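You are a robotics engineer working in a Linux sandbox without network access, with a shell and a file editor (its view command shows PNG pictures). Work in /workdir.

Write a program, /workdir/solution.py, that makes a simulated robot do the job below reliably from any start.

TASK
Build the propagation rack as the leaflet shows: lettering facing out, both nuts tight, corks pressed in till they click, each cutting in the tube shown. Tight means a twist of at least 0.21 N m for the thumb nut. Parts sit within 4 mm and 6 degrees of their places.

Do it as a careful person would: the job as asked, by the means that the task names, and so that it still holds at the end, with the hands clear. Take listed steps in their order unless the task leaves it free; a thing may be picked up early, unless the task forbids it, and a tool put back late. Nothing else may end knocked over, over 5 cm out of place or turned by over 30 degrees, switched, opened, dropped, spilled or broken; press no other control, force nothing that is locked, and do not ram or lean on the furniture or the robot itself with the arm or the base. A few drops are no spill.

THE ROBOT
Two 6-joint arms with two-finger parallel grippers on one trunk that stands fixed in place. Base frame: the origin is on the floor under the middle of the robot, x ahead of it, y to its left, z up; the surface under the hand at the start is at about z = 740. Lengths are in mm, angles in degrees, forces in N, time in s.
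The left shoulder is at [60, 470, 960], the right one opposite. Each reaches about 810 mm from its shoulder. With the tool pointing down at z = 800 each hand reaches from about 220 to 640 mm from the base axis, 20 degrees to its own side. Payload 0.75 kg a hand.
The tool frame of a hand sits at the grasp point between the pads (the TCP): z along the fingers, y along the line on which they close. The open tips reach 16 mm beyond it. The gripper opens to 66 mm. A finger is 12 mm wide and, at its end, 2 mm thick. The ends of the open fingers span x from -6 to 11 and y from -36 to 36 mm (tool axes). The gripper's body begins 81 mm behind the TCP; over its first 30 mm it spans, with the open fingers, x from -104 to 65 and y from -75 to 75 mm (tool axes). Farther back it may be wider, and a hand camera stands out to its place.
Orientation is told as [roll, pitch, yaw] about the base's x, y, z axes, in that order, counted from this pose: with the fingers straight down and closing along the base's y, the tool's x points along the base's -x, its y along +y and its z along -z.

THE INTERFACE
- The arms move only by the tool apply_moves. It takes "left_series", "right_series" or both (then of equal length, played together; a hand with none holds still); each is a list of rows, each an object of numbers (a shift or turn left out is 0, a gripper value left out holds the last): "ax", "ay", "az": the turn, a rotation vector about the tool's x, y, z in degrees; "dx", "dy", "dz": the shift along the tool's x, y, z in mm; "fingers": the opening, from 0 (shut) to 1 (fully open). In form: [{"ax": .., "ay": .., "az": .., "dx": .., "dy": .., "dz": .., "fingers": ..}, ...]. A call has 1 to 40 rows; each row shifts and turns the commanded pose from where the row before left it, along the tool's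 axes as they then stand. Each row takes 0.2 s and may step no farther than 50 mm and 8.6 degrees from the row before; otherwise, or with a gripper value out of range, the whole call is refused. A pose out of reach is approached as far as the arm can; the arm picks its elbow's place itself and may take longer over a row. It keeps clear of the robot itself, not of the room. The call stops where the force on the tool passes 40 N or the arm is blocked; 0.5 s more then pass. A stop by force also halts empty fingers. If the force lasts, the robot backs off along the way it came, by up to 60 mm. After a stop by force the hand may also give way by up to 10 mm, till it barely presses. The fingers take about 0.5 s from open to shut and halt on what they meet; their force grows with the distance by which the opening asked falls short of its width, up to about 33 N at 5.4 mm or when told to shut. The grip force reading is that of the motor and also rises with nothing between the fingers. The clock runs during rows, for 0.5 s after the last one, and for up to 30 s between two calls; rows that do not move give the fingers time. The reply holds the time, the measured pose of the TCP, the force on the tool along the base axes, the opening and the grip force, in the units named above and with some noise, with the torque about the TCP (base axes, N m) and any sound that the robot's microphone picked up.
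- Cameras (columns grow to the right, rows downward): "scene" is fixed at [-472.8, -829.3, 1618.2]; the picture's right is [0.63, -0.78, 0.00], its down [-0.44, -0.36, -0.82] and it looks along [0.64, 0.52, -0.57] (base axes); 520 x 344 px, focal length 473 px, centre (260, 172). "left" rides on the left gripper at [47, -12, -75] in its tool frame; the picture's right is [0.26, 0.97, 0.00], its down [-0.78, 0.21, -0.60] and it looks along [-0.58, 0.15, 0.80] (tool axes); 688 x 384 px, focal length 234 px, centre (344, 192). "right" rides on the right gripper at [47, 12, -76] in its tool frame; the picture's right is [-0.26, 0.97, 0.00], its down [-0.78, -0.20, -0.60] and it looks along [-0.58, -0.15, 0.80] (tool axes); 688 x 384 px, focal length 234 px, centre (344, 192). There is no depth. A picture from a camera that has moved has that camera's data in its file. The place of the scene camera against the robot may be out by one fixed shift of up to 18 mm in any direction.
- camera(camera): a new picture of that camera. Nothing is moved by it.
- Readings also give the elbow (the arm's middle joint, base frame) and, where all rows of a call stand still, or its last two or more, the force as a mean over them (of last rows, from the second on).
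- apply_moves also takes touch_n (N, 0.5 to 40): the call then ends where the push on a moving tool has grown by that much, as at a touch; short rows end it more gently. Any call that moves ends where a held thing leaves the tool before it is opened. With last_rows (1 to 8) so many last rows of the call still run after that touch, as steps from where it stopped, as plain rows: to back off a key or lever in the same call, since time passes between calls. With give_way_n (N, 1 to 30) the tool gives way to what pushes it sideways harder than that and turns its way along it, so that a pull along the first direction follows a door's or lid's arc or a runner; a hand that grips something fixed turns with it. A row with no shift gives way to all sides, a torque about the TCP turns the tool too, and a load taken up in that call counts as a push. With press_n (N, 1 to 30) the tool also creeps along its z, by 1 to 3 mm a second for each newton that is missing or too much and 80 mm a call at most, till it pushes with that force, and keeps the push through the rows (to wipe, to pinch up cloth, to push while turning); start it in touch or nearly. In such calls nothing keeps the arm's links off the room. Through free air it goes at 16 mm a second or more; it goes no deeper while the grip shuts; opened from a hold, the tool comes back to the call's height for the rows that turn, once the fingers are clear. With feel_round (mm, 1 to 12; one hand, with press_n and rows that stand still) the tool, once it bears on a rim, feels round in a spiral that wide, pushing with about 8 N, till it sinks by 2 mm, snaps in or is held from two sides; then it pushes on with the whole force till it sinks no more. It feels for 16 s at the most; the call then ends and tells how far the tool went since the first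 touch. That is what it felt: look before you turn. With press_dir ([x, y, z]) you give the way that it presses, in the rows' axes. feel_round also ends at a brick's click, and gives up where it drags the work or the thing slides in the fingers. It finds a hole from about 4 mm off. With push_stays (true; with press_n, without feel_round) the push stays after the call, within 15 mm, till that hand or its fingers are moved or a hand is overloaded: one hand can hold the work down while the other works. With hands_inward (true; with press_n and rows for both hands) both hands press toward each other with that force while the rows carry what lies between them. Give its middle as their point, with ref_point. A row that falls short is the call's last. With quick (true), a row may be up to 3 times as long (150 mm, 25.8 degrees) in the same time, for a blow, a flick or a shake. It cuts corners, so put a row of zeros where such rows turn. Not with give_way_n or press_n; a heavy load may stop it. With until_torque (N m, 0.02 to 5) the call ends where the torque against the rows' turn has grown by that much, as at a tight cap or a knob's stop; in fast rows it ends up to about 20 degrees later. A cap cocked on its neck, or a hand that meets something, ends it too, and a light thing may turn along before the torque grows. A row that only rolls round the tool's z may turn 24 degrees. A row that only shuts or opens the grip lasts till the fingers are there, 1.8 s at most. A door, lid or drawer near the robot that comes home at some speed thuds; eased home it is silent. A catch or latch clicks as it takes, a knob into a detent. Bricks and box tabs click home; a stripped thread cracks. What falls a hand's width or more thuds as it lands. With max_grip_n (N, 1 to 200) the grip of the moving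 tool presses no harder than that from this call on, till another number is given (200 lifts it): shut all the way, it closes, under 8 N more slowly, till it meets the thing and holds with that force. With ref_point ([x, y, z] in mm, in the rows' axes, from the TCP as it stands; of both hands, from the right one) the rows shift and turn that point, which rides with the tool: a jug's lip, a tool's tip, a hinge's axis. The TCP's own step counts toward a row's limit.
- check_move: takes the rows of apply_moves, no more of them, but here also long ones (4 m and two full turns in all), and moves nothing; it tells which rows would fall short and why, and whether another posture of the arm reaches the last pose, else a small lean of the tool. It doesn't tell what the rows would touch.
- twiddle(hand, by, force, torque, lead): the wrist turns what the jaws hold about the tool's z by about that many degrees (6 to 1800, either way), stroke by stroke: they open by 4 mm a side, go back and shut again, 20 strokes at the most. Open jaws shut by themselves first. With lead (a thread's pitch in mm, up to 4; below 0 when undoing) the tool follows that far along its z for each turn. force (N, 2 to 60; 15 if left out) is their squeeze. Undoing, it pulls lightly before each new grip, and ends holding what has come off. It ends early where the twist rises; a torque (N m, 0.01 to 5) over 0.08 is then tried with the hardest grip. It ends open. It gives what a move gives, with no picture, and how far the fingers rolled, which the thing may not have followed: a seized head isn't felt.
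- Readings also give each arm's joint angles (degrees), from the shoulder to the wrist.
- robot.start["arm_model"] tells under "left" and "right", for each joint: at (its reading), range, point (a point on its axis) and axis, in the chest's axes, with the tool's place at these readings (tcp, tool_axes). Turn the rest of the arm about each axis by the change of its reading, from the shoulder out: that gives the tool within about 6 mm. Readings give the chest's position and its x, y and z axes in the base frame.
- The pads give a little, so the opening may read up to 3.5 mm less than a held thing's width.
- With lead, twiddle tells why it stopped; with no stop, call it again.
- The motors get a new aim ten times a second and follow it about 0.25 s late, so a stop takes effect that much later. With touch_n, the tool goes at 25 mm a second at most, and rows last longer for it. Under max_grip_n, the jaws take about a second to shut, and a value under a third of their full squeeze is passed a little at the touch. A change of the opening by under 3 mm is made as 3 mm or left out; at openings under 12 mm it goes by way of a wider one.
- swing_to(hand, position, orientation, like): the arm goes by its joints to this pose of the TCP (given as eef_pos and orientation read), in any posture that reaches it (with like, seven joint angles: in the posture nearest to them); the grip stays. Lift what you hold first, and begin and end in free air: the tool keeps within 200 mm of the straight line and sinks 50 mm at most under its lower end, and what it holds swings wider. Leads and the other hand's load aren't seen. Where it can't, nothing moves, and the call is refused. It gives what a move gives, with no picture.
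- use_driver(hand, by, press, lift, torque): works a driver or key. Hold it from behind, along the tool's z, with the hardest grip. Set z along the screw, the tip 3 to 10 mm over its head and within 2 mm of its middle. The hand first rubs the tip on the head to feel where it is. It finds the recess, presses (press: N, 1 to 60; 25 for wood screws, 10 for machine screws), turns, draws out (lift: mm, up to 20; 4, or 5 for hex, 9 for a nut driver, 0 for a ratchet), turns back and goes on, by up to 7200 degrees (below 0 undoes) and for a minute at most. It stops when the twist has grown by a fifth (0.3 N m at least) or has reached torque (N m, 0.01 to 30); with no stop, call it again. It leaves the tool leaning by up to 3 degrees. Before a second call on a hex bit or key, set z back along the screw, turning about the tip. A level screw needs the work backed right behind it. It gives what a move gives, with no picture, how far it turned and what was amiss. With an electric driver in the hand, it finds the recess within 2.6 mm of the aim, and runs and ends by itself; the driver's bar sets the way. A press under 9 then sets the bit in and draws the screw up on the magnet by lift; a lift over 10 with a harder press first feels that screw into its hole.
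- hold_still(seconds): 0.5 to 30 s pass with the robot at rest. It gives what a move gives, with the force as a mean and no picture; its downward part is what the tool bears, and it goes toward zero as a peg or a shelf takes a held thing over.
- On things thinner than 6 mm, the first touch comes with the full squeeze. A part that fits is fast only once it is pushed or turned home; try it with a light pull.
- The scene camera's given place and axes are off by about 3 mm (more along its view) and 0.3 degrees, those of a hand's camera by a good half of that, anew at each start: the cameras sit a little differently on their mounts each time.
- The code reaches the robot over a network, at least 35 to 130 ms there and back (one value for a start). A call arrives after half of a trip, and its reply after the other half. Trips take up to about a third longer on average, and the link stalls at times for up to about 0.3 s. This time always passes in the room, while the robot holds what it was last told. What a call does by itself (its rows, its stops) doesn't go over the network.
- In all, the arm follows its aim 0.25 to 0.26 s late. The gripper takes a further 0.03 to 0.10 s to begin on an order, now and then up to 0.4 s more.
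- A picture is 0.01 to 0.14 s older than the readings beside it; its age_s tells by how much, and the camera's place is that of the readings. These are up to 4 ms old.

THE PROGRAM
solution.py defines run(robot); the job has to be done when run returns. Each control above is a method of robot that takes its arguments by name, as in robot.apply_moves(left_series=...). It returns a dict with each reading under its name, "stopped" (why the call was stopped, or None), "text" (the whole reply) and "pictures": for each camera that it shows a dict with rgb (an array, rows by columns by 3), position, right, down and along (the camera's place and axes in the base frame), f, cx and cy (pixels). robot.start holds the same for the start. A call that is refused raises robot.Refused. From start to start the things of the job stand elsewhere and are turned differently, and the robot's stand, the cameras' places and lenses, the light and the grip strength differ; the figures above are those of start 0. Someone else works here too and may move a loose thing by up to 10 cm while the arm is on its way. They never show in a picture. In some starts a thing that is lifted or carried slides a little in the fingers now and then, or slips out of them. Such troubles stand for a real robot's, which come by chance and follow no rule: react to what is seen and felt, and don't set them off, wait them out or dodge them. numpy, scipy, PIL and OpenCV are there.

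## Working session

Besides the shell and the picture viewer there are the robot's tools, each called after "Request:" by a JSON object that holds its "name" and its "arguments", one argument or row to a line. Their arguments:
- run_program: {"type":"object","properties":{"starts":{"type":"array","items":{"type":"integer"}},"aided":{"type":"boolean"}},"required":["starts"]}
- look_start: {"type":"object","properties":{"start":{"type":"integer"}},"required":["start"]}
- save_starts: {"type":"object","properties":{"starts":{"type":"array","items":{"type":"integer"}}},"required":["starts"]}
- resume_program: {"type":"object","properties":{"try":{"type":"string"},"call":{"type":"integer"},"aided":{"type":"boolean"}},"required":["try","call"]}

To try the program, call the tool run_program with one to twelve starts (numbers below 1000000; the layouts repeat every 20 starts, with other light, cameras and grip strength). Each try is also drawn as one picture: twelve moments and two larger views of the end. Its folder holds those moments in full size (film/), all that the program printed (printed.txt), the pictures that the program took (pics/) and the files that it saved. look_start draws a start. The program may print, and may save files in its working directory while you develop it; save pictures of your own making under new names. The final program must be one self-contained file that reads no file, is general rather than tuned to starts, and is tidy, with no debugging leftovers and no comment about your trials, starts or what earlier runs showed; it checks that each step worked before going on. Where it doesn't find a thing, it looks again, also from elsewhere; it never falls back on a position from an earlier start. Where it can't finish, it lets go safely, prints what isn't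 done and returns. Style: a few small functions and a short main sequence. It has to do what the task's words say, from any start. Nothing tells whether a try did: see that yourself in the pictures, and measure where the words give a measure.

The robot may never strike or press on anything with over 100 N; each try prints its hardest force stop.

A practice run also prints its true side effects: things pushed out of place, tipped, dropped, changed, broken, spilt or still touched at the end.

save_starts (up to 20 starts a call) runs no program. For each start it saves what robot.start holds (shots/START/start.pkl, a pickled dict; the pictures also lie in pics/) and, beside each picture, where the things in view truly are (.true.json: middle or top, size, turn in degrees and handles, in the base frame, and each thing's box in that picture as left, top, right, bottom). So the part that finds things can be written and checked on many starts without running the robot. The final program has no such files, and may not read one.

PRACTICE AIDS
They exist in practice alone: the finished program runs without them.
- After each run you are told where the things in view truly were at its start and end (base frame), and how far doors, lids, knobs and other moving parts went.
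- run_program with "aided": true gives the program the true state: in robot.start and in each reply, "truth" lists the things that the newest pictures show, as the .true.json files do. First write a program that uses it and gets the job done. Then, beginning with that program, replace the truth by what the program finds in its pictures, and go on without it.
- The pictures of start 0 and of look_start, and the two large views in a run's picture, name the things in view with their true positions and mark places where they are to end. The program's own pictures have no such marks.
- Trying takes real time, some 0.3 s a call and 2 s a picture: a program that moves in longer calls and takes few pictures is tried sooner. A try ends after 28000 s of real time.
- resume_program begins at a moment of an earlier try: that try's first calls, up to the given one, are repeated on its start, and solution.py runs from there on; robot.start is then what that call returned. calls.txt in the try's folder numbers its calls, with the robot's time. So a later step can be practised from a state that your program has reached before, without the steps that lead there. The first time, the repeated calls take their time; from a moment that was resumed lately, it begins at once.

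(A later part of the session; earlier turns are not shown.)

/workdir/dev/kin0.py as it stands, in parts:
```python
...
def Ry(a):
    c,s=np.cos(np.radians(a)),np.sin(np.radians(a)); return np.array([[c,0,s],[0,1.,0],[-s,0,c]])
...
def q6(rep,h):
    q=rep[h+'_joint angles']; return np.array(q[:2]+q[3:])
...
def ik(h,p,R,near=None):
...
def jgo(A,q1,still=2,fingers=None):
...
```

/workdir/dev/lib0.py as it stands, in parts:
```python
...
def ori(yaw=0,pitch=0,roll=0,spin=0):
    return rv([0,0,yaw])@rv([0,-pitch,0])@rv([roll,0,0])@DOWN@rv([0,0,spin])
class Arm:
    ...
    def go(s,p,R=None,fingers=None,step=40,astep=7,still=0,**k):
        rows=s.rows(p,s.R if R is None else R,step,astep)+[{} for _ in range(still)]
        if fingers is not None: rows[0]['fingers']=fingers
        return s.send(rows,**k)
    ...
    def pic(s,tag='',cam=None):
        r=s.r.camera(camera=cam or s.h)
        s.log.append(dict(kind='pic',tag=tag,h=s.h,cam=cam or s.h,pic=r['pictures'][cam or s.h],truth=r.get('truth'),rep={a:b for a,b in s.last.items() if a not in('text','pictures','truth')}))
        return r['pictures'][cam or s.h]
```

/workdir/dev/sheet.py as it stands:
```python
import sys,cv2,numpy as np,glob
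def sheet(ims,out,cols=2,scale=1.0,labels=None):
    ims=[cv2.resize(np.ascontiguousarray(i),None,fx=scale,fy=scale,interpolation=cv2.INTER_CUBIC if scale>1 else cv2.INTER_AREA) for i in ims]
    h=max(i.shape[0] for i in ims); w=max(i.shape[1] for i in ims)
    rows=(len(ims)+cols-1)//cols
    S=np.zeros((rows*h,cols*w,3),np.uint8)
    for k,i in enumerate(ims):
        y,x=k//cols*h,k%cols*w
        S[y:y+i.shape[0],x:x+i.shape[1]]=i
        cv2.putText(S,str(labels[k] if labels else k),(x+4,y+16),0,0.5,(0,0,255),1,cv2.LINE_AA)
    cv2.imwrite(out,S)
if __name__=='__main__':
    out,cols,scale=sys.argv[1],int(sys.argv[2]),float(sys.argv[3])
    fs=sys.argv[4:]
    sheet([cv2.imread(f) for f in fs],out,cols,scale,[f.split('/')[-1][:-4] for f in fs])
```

```bash
cd /workdir; cat $(ls -d runs/* | tail -1)/out.txt
```

```text
tiny [ 0.07 -0.07  0.30  0.49  0.23 -0.29] [-0.06  0.08 -0.29 -0.49 -0.23  0.29] [-6.9, 6.9, -0.1] [0.07, 0.04, 0.05]
tiny [ 0.06 -0.07  0.29  0.49  0.21 -0.29] [-0.06  0.08 -0.29 -0.48 -0.21  0.29] [-6.9, 6.1, -0.9] [0.06, 0.01, 0.06]
tiny [ 0.06 -0.05  0.24  0.49  0.24 -0.29] [-0.05  0.06 -0.23 -0.48 -0.23  0.29] [-6.4, 5.6, -0.8] [0.06, 0.08, 0.06]
tiny [ 0.06 -0.03  0.20  0.49  0.24 -0.29] [-0.05  0.04 -0.19 -0.48 -0.23  0.30] [-5.3, 6.8, 0.4] [0.02, 0.06, 0.02]
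tiny [ 0.06 -0.03  0.20  0.49  0.24 -0.29] [-0.05  0.04 -0.19 -0.48 -0.23  0.30] [-5.4, 6.2, 0.2] [0.01, 0.04, 0.0]
tiny [ 0.06 -0.03  0.18  0.49  0.33 -0.29] [-0.05  0.04 -0.17 -0.48 -0.32  0.30] [-7.8, 7.6, -1.2] [-0.1, -0.09, 0.05]
j0   [ 0.06 -0.01  0.13  0.42  0.34 -0.27] [ 0.15  0.02 -0.12 -0.41 -0.33  0.29] [-4.5, 6.8, -0.4] [-0.12, -0.02, -0.07]
j0   [ 0.06 -0.01  0.11  0.42  0.33 -0.27] [ 0.35  0.02 -0.10 -0.41 -0.32  0.29] [-4.4, 6.8, -0.7] [-0.09, 0.03, -0.08]
j0   [ 0.28  0.01  0.08  0.12  0.31 -0.27] [ 0.33 -0.00 -0.07 -0.11 -0.30  0.28] [-2.5, 2.5, 0.4] [0.04, 0.06, -0.07]
j0   [ 0.46 -0.00 -0.12  0.18  0.60 -0.12] [ 0.36  0.01  0.13 -0.17 -0.59  0.13] [-7.3, 7.3, -0.6] [-0.05, -0.09, 0.03]
j0   [ 0.73  0.03 -0.18  0.19  0.64 -0.10] [ 0.28 -0.02  0.20 -0.17 -0.63  0.11] [-4.6, 6.4, 0.3] [0.13, 0.06, -0.02]
j0   [ 0.76  0.03 -0.18  0.29  0.64 -0.11] [ 0.46 -0.02  0.19 -0.27 -0.63  0.12] [-6.1, 8.4, -1.0] [-0.07, -0.09, 0.05]
j0   [ 0.91  0.06 -0.20  0.28  0.62 -0.10] [ 0.51 -0.05  0.22 -0.27 -0.61  0.11] [-3.9, 5.5, 0.8] [0.1, 0.07, 0.06]
j0   [ 1.27  0.12 -0.29  0.30  0.52 -0.01] [ 0.34 -0.10  0.30 -0.29 -0.51  0.03] [-3.3, 5.5, 1.2] [0.05, 0.08, -0.06]
j0   [ 1.54  0.07 -0.25 -0.00  0.28  0.01] [ 0.27 -0.06  0.26  0.01 -0.27  0.00] [-1.9, 3.3, 1.5] [-0.07, -0.11, -0.02]
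j0   [ 1.70  0.10 -0.28  0.02  0.36  0.02] [ 0.32 -0.09  0.29 -0.01 -0.35 -0.01] [0.5, 1.6, 2.1] [-0.01, -0.02, -0.02]
j1   [ 1.76  0.11 -0.27  0.01  0.36  0.01] [ 0.26  0.10  0.28  0.01 -0.35  0.00] [-1.8, 1.8, 1.3] [-0.05, -0.05, 0.05]
j1   [ 1.75  0.13 -0.28 -0.00  0.22  0.01] [ 0.27  0.29  0.29  0.01 -0.21  0.00] [-0.6, 1.0, 3.6] [0.06, 0.15, 0.09]
j1   [ 1.75  0.38 -0.20  0.28  0.44 -0.11] [ 0.26  0.23  0.21 -0.27 -0.42  0.12] [-3.2, 2.7, 1.7] [-0.05, -0.12, 0.05]
j1   [ 1.76  0.47 -0.21  0.31  0.52 -0.18] [ 0.26  0.35  0.23 -0.30 -0.50  0.20] [-2.4, 1.8, 1.4] [0.13, 0.07, 0.06]
j1   [ 1.77  0.63 -0.20  0.31  0.21 -0.18] [ 0.24  0.38  0.21 -0.30 -0.20  0.19] [-1.2, 1.4, 2.1] [0.11, 0.07, 0.09]
j1   [ 1.78  0.82 -0.16 -0.01  0.36 -0.00] [ 0.23  0.39  0.18  0.02 -0.34  0.02] [-2.3, 3.8, 0.5] [-0.12, -0.01, -0.08]
j1   [ 1.77  1.08 -0.20  0.18  0.41 -0.11] [ 0.24  0.33  0.22 -0.16 -0.40  0.12] [-3.6, 3.4, 1.7] [-0.05, -0.08, 0.06]
j1   [ 1.76  1.13 -0.15  0.31  0.45 -0.28] [ 0.25  0.48  0.16 -0.29 -0.44  0.29] [-0.3, 1.2, 3.0] [0.13, 0.07, 0.08]
j1   [ 1.78  1.22 -0.09  0.30  0.12 -0.30] [ 0.23  0.59  0.10 -0.29 -0.11  0.31] [0.4, -0.1, 2.9] [0.07, 0.05, 0.09]
j1   [ 1.76  1.50  0.09  0.40  0.12 -0.29] [ 0.25  0.51 -0.07 -0.39 -0.11  0.30] [-2.6, 2.7, 2.1] [-0.04, -0.13, -0.02]
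j2   [ 1.79  1.60  0.10  0.11  0.33 -0.18] [ 0.22  0.41  0.11 -0.10 -0.32  0.20] [-0.5, -0.1, 2.1] [-0.01, 0.06, -0.12]
j2   [ 1.81  1.62  0.14  0.09  0.24 -0.08] [ 0.21  0.39  0.27 -0.07 -0.22  0.09] [2.2, -1.6, 2.8] [0.07, 0.15, -0.06]
j2   [ 1.82  1.75  0.35  0.19  0.34 -0.09] [ 0.20  0.26  0.26 -0.18 -0.33  0.10] [-1.3, 3.1, 1.8] [-0.03, -0.12, -0.09]
j2   [ 1.82  1.78  0.35  0.19  0.25 -0.09] [ 0.19  0.23  0.47 -0.18 -0.24  0.10] [0.5, 0.6, 3.3] [0.17, 0.03, -0.04]
j2   [ 1.83  1.81  0.51  0.19  0.03 -0.09] [ 0.19  0.20  0.50 -0.18 -0.01  0.10] [1.1, -2.1, 3.2] [0.13, 0.03, 0.0]
j2   [ 1.82  1.81  0.60  0.30  0.14 -0.08] [ 0.19  0.20  0.61 -0.29 -0.13  0.09] [0.4, -1.6, 2.3] [-0.04, -0.12, -0.06]
j2   [ 1.82  1.83  0.89  0.30  0.11 -0.08] [ 0.19  0.19  0.52 -0.29 -0.10  0.09] [1.6, -2.2, 2.1] [-0.08, 0.07, 0.09]
j2   [ 1.84  1.83  1.17  0.17  0.10 -0.11] [ 0.17  0.18  0.44 -0.16 -0.09  0.12] [1.1, -0.6, 2.2] [-0.08, 0.01, 0.02]
j2   [ 1.82  1.82  1.50 -0.01  0.12 -0.01] [ 0.19  0.19  0.31  0.02 -0.11  0.02] [3.0, -2.5, 1.8] [0.06, 0.11, -0.03]
j2   [ 1.84  1.89  1.51  0.09  0.64  0.01] [ 0.17  0.12  0.50 -0.08 -0.63  0.00] [-2.8, 3.2, 1.6] [-0.03, -0.13, -0.02]
j4   [ 1.82  1.91  1.61  0.10  0.63  0.00] [ 0.19  0.11  0.40 -0.09 -0.42  0.01] [2.8, -3.4, 2.6] [0.16, 0.04, 0.01]
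j4   [ 1.84  1.90  1.87  0.11  0.40  0.01] [ 0.17  0.11  0.14 -0.10  0.02  0.00] [2.4, -3.6, 1.9] [0.13, 0.04, 0.04]
j4   [ 1.84  1.91  1.88  0.11  0.42  0.01] [ 0.17  0.10  0.13 -0.10  0.19  0.00] [2.7, -3.6, 1.6] [0.12, 0.02, 0.01]
j4   [ 1.82  1.89  1.94 -0.12  1.05 -0.01] [ 0.19  0.12  0.07  0.13 -0.24  0.03] [-4.8, 7.3, 1.6] [-0.12, -0.06, -0.05]
j4   [ 1.82  1.91  1.91  0.21  1.53  0.01] [ 0.19  0.10  0.10 -0.20 -0.51 -0.00] [-5.7, 6.3, 0.2] [-0.05, -0.09, 0.09]
j4   [ 1.81  1.92  1.90  0.27  1.52 -0.00] [ 0.20  0.09  0.11 -0.26 -0.31  0.01] [-3.5, 4.3, 0.5] [0.05, -0.05, 0.04]
j4   [ 1.81  1.92  1.92  0.27  1.63 -0.20] [ 0.20  0.10  0.09 -0.25 -0.22  0.21] [-3.3, 3.8, 0.3] [-0.07, -0.09, 0.08]
j4   [ 1.81  1.93  1.90  0.27  1.71 -0.20] [ 0.20  0.08  0.12 -0.26 -0.10  0.21] [0.9, -0.3, 0.6] [-0.14, -0.03, -0.05]
j4   [ 1.82  1.93  1.99  0.27  1.71 -0.20] [ 0.19  0.08  0.02 -0.26  0.10  0.21] [3.3, -4.8, 1.9] [0.03, 0.08, 0.03]
j4   [ 1.82  1.93  1.98  0.27  1.81 -0.20] [ 0.19  0.08  0.03 -0.26  0.21  0.21] [1.2, -0.1, 0.9] [-0.13, -0.03, -0.01]
```

View /workdir/v/a.png

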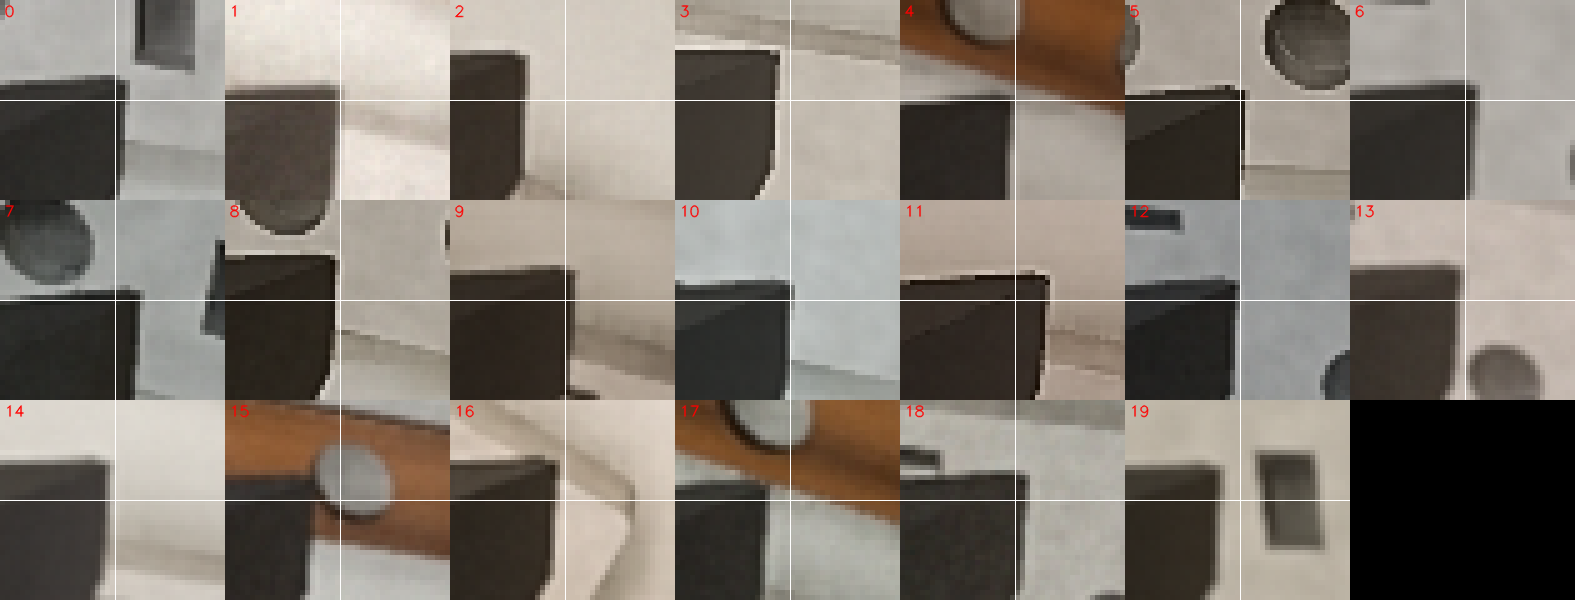

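```bash
cd /workdir; cat > solution.py <<'E'
import sys; sys.path.insert(0,'/workdir/dev')
from kin0 import *
def run(robot):
    log=[dict(kind='start',rep=robot.start)]
    L=Arm(robot,'left',log); R=Arm(robot,'right',log)
    def look(a,eye,at,up):
        al=np.array(at,float)-eye; al/=np.linalg.norm(al); x=np.array(up,float); x-=al*(x@al); x/=np.linalg.norm(x)
        M=np.array([x,np.cross(al,x),al]).T@Ry(18); return np.array(eye)-M@[47,0,-75],M
    try:
        for a in(L,R):
            jgo(a,ik(a.h,np.array([330,130. if a is L else -130,900]),ori()))
            for f in(1,.8,.6,.4,.2,0,1):
                a.go(a.p,fingers=f,still=5); a.pic('open')
        jgo(L,ik('left',*look(L,[380,200,1050],[380,-130,1010],[0,0,1]),q6(L.last,'left')))
        for sp in(-90,-45,0,45,90):
            jgo(R,ik('right',np.array([380,-60.,930]),ori(sp+20)),3); L.pic('grip'); log[-1]['other']=R.last
        jgo(L,ik('left',np.array([300,300,1000.]),ori()))
        jgo(R,ik('right',np.array([330,-150,1000.]),ori()))
        for p,o in (([400,-210,930],ori(-90,50)),([430,-230,880],ori(-90,55)),([330,-230,900],ori(-70,45)),([330,-230,850],ori(-90,55)),([300,-250,930],ori(-90,20)),([290,-330,920],ori(0,0)),([330,-380,960],ori(0,30))):
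            jgo(R,ik('right',np.array(p,float),o,q6(R.last,'right')),3); R.pic('cut')
    finally:
        pickle.dump(log,open('log.pkl','wb'))
E
```

```text
(no output)
```

Request:
{"name": "run_program", "arguments": {
  "starts": [0]
}}

```text
start 0: the program ran to its end; ended at 82 s after 57 calls; force stops 0; side effects: none; picture: runs/007_start0/film.png
truly, at the start (base frame, mm): rack base middle [401.0, -90.0, 753.0], turned -86.0 degrees; rack rail middle [258.0, -56.0, 746.0], turned -96.0 degrees; name plate middle [285.0, 255.0, 770.0], turned -90.0 degrees; rack upright middle [445.0, 305.0, 798.0], turned -90.0 degrees; rack upright middle [445.0, 205.0, 798.0], turned -90.0 degrees; rooting tube middle [306.0, -325.0, 804.0], turned -90.0 degrees; green cutting middle [426.0, -437.0, 845.0], turned -90.0 degrees; rooting tube middle [306.0, -381.0, 804.0], turned -90.0 degrees; pink cutting middle [425.0, -325.0, 845.0], turned -90.0 degrees; rooting tube middle [306.0, -437.0, 804.0], turned -90.0 degrees; white cutting middle [426.0, -493.0, 845.0], turned -90.0 degrees; rooting tube middle [307.0, -493.0, 804.0], turned -90.0 degrees; purple cutting middle [425.0, -381.0, 845.0], turned -90.0 degrees; thumb nut middle [388.0, 263.0, 757.0], turned -88.0 degrees; thumb nut middle [268.0, 181.0, 757.0], turned -69.0 degrees; bored cork middle [335.0, 336.0, 760.0], turned -90.0 degrees
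truly, at the end (base frame, mm): rack base middle [401.0, -90.0, 753.0], turned -86.0 degrees; rack rail middle [258.0, -56.0, 746.0], turned -96.0 degrees; name plate middle [285.0, 255.0, 770.0], turned -90.0 degrees; rack upright middle [445.0, 305.0, 798.0], turned -90.0 degrees; rack upright middle [445.0, 205.0, 798.0], turned -90.0 degrees; rooting tube middle [306.0, -325.0, 804.0], turned -90.0 degrees; green cutting middle [426.0, -437.0, 845.0], turned -90.0 degrees; rooting tube middle [306.0, -381.0, 804.0], turned -90.0 degrees; pink cutting middle [425.0, -325.0, 845.0], turned -90.0 degrees; rooting tube middle [306.0, -437.0, 804.0], turned -90.0 degrees; white cutting middle [426.0, -493.0, 845.0], turned -90.0 degrees; rooting tube middle [307.0, -493.0, 804.0], turned -90.0 degrees; purple cutting middle [425.0, -381.0, 845.0], turned -90.0 degrees; thumb nut middle [388.0, 263.0, 757.0], turned -88.0 degrees; thumb nut middle [268.0, 181.0, 757.0], turned -69.0 degrees; bored cork middle [335.0, 336.0, 760.0], turned -90.0 degrees
```

```bash
cd /workdir; d=$(ls -d runs/* | tail -1); ls $d/pics/*.png | tail -n +4 | awk 'NR==1||NR==4||NR==6||NR==15||NR==17||NR==19||NR==20||NR==21||NR==23||NR==25' | xargs python3 dev/sheet.py v/a.png 2 1.15
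```

```text
(no output)
```

View /workdir/v/a.png

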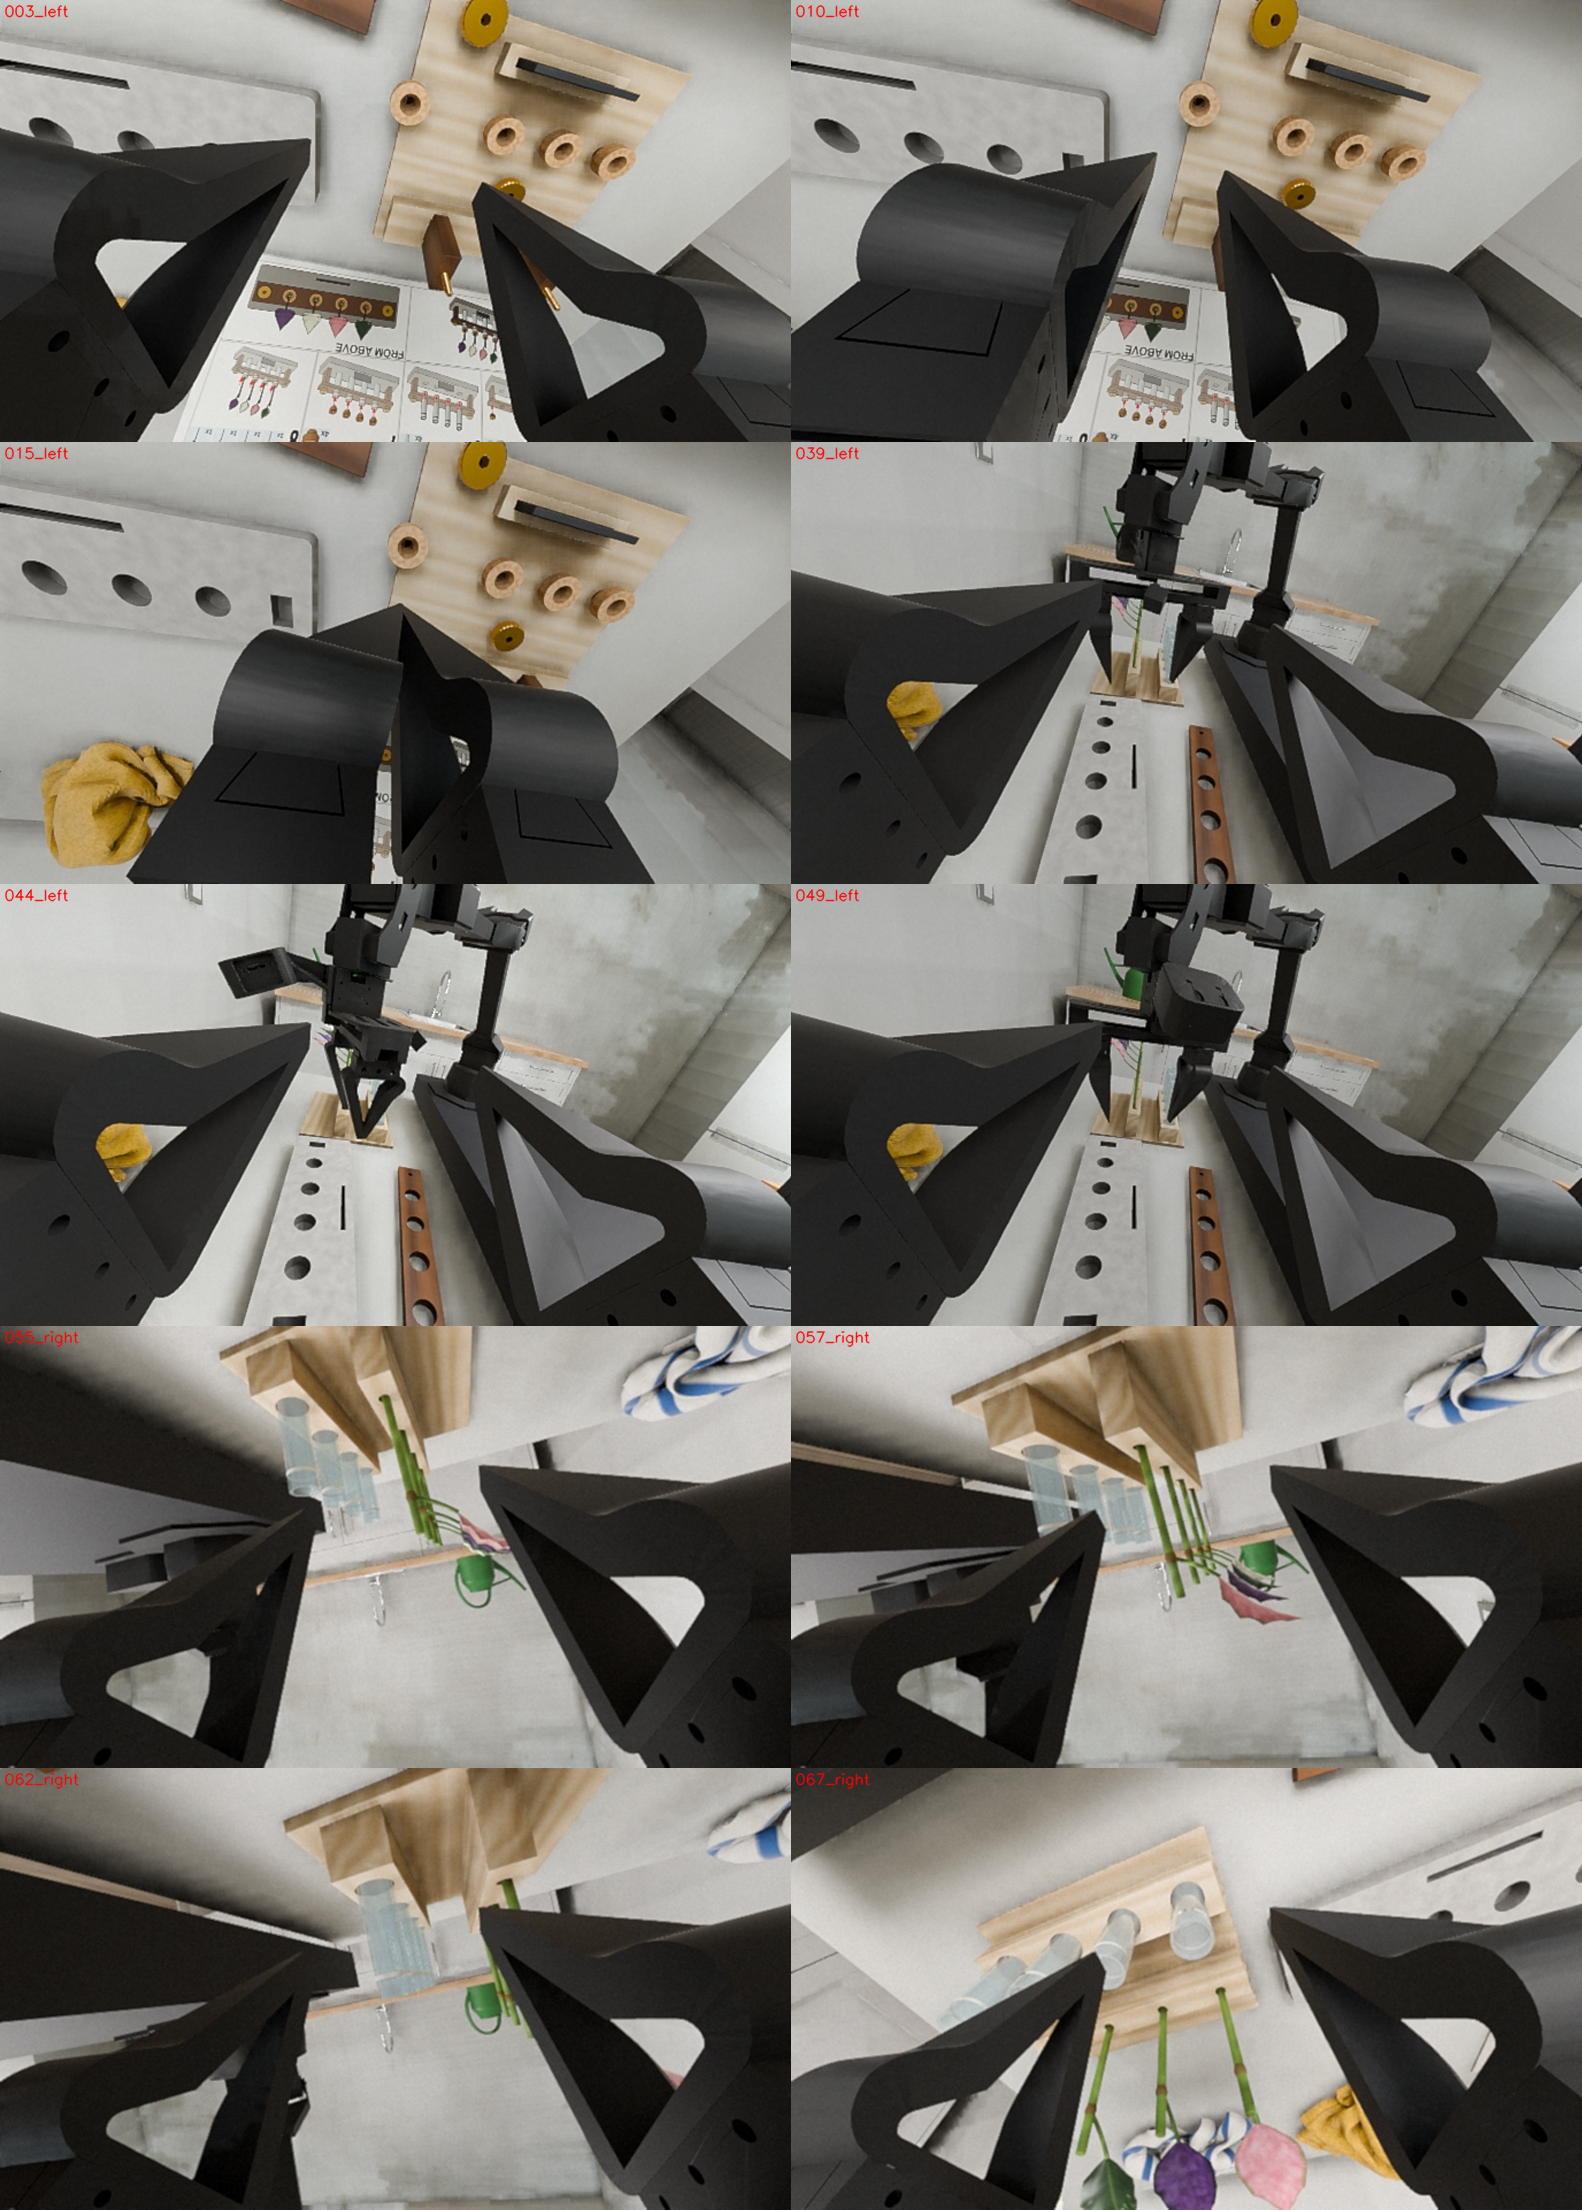

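```bash
cd /workdir; ls; ls dev runs v | head -100; wc -l dev/*.py
```

```text
dev
pics
runs
shots
solution.py
start0
up.py
v
dev:
__pycache__
ba.py
boxfit.py
errfit.py
errfit2.py
geo0.py
kin0.py
lib0.py
sheet.py

runs:
002_start0
003_start0
004_start0
004_start13
005_start3
006_start3
007_start0

v:
D0.pkl
a.png
b.png
c.png
g0.png
g1.png
g2.png
g3.png
g4.png
   82 dev/ba.py
   32 dev/boxfit.py
   43 dev/errfit.py
   27 dev/errfit2.py
   38 dev/geo0.py
   50 dev/kin0.py
   40 dev/lib0.py
   15 dev/sheet.py
  327 total
```

```bash
cd /workdir; cat dev/lib0.py dev/kin0.py dev/geo0.py; cat solution.py
```

```text
import numpy as np, pickle, time
from scipy.spatial.transform import Rotation as Rot
DOWN=np.diag([-1.,1,-1])
def rpy2R(o): return Rot.from_euler('xyz',o,degrees=True).as_matrix()@DOWN
def rv(v): return Rot.from_rotvec(np.asarray(v,float),degrees=True).as_matrix()
def vr(R): return Rot.from_matrix(R).as_rotvec(degrees=True)
def ori(yaw=0,pitch=0,roll=0,spin=0):
    return rv([0,0,yaw])@rv([0,-pitch,0])@rv([roll,0,0])@DOWN@rv([0,0,spin])
class Arm:
    def __init__(s,robot,h,log):
        s.r=robot; s.h=h; s.log=log; s.last=robot.start
        s.p,s.R=s.meas()
    def meas(s): return np.array(s.last[s.h+'_eef_pos']),rpy2R(s.last[s.h+'_orientation'])
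    def rows(s,p,R,step=40,astep=7):
        d=np.asarray(p,float)-s.p; w=vr(s.R.T@R)
        n=max(1,int(np.ceil(max(np.linalg.norm(d)/step,np.linalg.norm(w)/astep))))
        out=[]
        for i in range(n):
            t=s.R.T@d/n
            out.append(dict(dx=t[0],dy=t[1],dz=t[2],ax=w[0]/n,ay=w[1]/n,az=w[2]/n))
            s.R=s.R@rv(w/n)
        s.p=np.asarray(p,float)
        return [{k:float(v) for k,v in r.items()} for r in out]
    def send(s,rows,**k):
        for i in range(0,len(rows),40):
            s.last=s.r.apply_moves(**{s.h+'_series':rows[i:i+40]},**k)
            s.log.append(dict(kind='move',h=s.h,cmd=(s.p.copy(),s.R.copy()),rep={a:b for a,b in s.last.items() if a not in('text','pictures','truth')}))
            if s.last['stopped']: print('STOPPED',s.last['stopped']); break
        return s.last
    def go(s,p,R=None,fingers=None,step=40,astep=7,still=0,**k):
        rows=s.rows(p,s.R if R is None else R,step,astep)+[{} for _ in range(still)]
        if fingers is not None: rows[0]['fingers']=fingers
        return s.send(rows,**k)
    def show(s,tag=''):
        p,R=s.meas()
        print(tag,s.h,'t',s.last['time'],'p',p,'err',(p-s.p).round(1),vr(R@s.R.T).round(1),'F',s.last[s.h+'_contact_force'],'q',s.last[s.h+'_joint angles'],'w',s.last[s.h+'_gripper_width'],s.last[s.h+'_gripper_force'])
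    def pic(s,tag='',cam=None):
        r=s.r.camera(camera=cam or s.h)
        s.log.append(dict(kind='pic',tag=tag,h=s.h,cam=cam or s.h,pic=r['pictures'][cam or s.h],truth=r.get('truth'),rep={a:b for a,b in s.last.items() if a not in('text','pictures','truth')}))
        return r['pictures'][cam or s.h]
import numpy as np
from lib0 import *
def Rz(a):
    c,s=np.cos(np.radians(a)),np.sin(np.radians(a)); return np.array([[c,-s,0],[s,c,0],[0,0,1.]])
def Ry(a):
    c,s=np.cos(np.radians(a)),np.sin(np.radians(a)); return np.array([[c,0,s],[0,1.,0],[-s,0,c]])
def fk(h,q,g=(60,300,300,200,60,470,960)):
    s=-1 if h=='left' else 1
    R=Rz(s*q[0])@Ry(q[1]); p=np.array([g[4],-s*g[5],g[6]])+R@[g[0],0,g[1]]
    R=R@Ry(q[2]); p=p+R@[0,0,g[2]]
    R=R@Rz(s*q[3])@Ry(q[4]); p=p+R@[0,0,g[3]]
    return p,R@Rz(s*q[5])
def q6(rep,h):
    q=rep[h+'_joint angles']; return np.array(q[:2]+q[3:])
G=(59.55,300,300,199.7,60,470,960)
def chain(h,q):
    s=-1 if h=='left' else 1
    p=np.array([60.,-s*470,960]); R=np.eye(3); P=[];A=[]
    for j,(turn,sg,link) in enumerate([(Rz,s,None),(Ry,1,[G[0],0,300]),(Ry,1,[0,0,300]),(Rz,s,None),(Ry,1,[0,0,G[3]]),(Rz,s,None)]):
        P.append(p);A.append(sg*R[:,2 if turn is Rz else 1]); R=R@turn(sg*q[j])
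        if link: p=p+R@link
    return p,R,np.array(P),np.array(A)
def jac(h,q):
    p,R,P,A=chain(h,q); return np.vstack([np.cross(A,p-P).T,A.T])
def ik(h,p,R,near=None):
    s=-1 if h=='left' else 1
    W=p-G[3]*R[:,2]-[60,-s*470,960]
    a=np.degrees(np.arctan2(W[1],W[0])); r=np.hypot(*W[:2]); d=np.hypot(r,W[2]); U=np.hypot(G[0],300); off=np.degrees(np.arctan2(G[0],300))
    c=(d*d-U*U-9e4)/(600*U)
    if abs(c)>1: return None
    e=np.degrees(np.arccos(c))
    q2=np.degrees(np.arctan2(r,W[2])-np.arctan2(300*np.sin(np.radians(e)),U+300*c))-off
    M=(Rz(a)@Ry(q2+e+off)).T@R
    b=np.degrees(np.arccos(np.clip(M[2,2],-1,1))); u=np.degrees(np.arctan2(M[1,2],M[0,2])); v=np.degrees(np.arctan2(M[2,1],-M[2,0]))
    w=lambda x:(x+180)%360-180
    S=[np.array([s*a,q2,e+off,s*u,b,s*v]),np.array([s*a,q2,e+off,w(s*u+180),-b,w(s*v+180)])]
    return S[0] if near is None else min(S,key=lambda x:abs(x-near).sum())
def jgo(A,q1,still=2,fingers=None):
    q0=ik(A.h,A.p,A.R,q6(A.last,A.h)); n=2
    while True:
        P=[chain(A.h,q0+(q1-q0)*t)[:2] for t in (1-np.cos(np.linspace(0,np.pi,n+1)))/2*.5+np.linspace(0,.5,n+1)]
        if all(np.linalg.norm(a[0]-b[0])<48 and np.linalg.norm(vr(a[1].T@b[1]))<8.3 for a,b in zip(P,P[1:])): break
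        n+=1
    rows=sum((A.rows(p,R,50,8.6) for p,R in P[1:]),[])+[{} for _ in range(still)]
    if fingers is not None: rows[0]['fingers']=fingers
    return A.send(rows)
def qmeas(r,h):
    q=q6(r,h); p,R=chain(h,q)[:2]; J=jac(h,q)*np.r_[[np.pi/180/.1]*3,[1/.06]*3][:,None]
    e=np.r_[(r[h+'_eef_pos']-p)/.1,vr(rpy2R(r[h+'_orientation'])@R.T)/.06]
    return q+np.linalg.solve(J.T@J+np.eye(6)/.04**2,J.T@e)
from errfit import *
import cv2
from sheet import sheet
def posed(run):
    D,mount,B=load(run); x=pickle.load(open(run+'/err.pkl','rb'))
    for d in D:
        a=x[7:].reshape(2,-1)[int(d['h']=='right')]
        p,R=chain(d['h'],d['q']+a[:6]+a[6:12]*d['g'])[:2]; m=mount[d['h']]
        d['p']=p+R@(m[0]+a[18:21]); d['R']=R@rv(a[21:24])@m[1]; d['mask']=B['mask'][d['h']]
    X=(B['X']-[400,0,900])@rv(x[3:6]).T*(1+x[6]/100)+[400,0,900]+x[:3]
    return D,X,x,mount,B
def extra(run,x,mount,B):
    D=[]
    for l in pickle.load(open(run+'/log.pkl','rb')):
        if l['kind']!='pic' or l['cam']=='scene': continue
        h=l['h'];c,Rc=campose(l['pic']);R=Rc@mount[h][1].T;p=c-R@mount[h][0]; q=ik(h,p,R,q6(l['rep'],h))
        a=x[7:].reshape(2,-1)[int(h=='right')];m=mount[h]
        p,R=chain(h,q+a[:6]+a[6:12]*grav(h,q))[:2]
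        D.append(dict(h=h,q=q,pic=l['pic'],p=p+R@(m[0]+a[18:21]),R=R@rv(a[21:24])@m[1],mask=B['mask'][h]))
    return D
def plane(d,o,ax,ay,xr,yr,s):
    X,Y=np.meshgrid(np.arange(*xr,1/s),np.arange(*yr,1/s)[::-1])
    P=(np.array(o)+X[...,None]*np.array(ax)+Y[...,None]*np.array(ay)-d['p'])@d['R']
    z=np.maximum(P[...,2],1);u=(233.8*P[...,0]/z+343.5).astype('f4');v=(233.8*P[...,1]/z+191.5).astype('f4')
    return cv2.remap(d['pic']['rgb'][:,:,::-1].copy(),u,v,cv2.INTER_CUBIC),cv2.remap(d['mask'],u,v,0),np.linalg.norm(P,axis=2)
def grid(im,xr,yr,s,step=20):
    im=im.copy()
    for x in range(int(np.ceil(xr[0]/step))*step,xr[1],step):
        u=int((x-xr[0])*s); im[::4,u]=(255,0,0); cv2.putText(im,str(x),(u+1,im.shape[0]-3),0,.35,(255,0,0))
    for y in range(int(np.ceil(yr[0]/step))*step,yr[1],step):
        v=im.shape[0]-1-int((y-yr[0])*s); im[v,::4]=(255,0,0); cv2.putText(im,str(y),(1,v-1),0,.35,(255,0,0))
    return im
def mosaic(D,o,ax,ay,xr,yr,s):
    A=0;W=1e-20;n=np.cross(ax,ay)
    for d in D:
        im,m,r=plane(d,o,ax,ay,xr,yr,s); c=np.maximum((d['p']-o)@n,0)/r; w=m*(c**2/r*200)**3
        A=A+im*w[...,None];W=W+w
    return (A/W[...,None]).astype('u1')
import sys; sys.path.insert(0,'/workdir/dev')
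from kin0 import *
def run(robot):
    log=[dict(kind='start',rep=robot.start)]
    L=Arm(robot,'left',log); R=Arm(robot,'right',log)
    def look(a,eye,at,up):
        al=np.array(at,float)-eye; al/=np.linalg.norm(al); x=np.array(up,float); x-=al*(x@al); x/=np.linalg.norm(x)
        M=np.array([x,np.cross(al,x),al]).T@Ry(18); return np.array(eye)-M@[47,0,-75],M
    try:
        for a in(L,R):
            jgo(a,ik(a.h,np.array([330,130. if a is L else -130,900]),ori()))
            for f in(1,.8,.6,.4,.2,0,1):
                a.go(a.p,fingers=f,still=5); a.pic('open')
        jgo(L,ik('left',*look(L,[380,200,1050],[380,-130,1010],[0,0,1]),q6(L.last,'left')))
        for sp in(-90,-45,0,45,90):
            jgo(R,ik('right',np.array([380,-60.,930]),ori(sp+20)),3); L.pic('grip'); log[-1]['other']=R.last
        jgo(L,ik('left',np.array([300,300,1000.]),ori()))
        jgo(R,ik('right',np.array([330,-150,1000.]),ori()))
        for p,o in (([400,-210,930],ori(-90,50)),([430,-230,880],ori(-90,55)),([330,-230,900],ori(-70,45)),([330,-230,850],ori(-90,55)),([300,-250,930],ori(-90,20)),([290,-330,920],ori(0,0)),([330,-380,960],ori(0,30))):
            jgo(R,ik('right',np.array(p,float),o,q6(R.last,'right')),3); R.pic('cut')
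    finally:
        pickle.dump(log,open('log.pkl','wb'))
```

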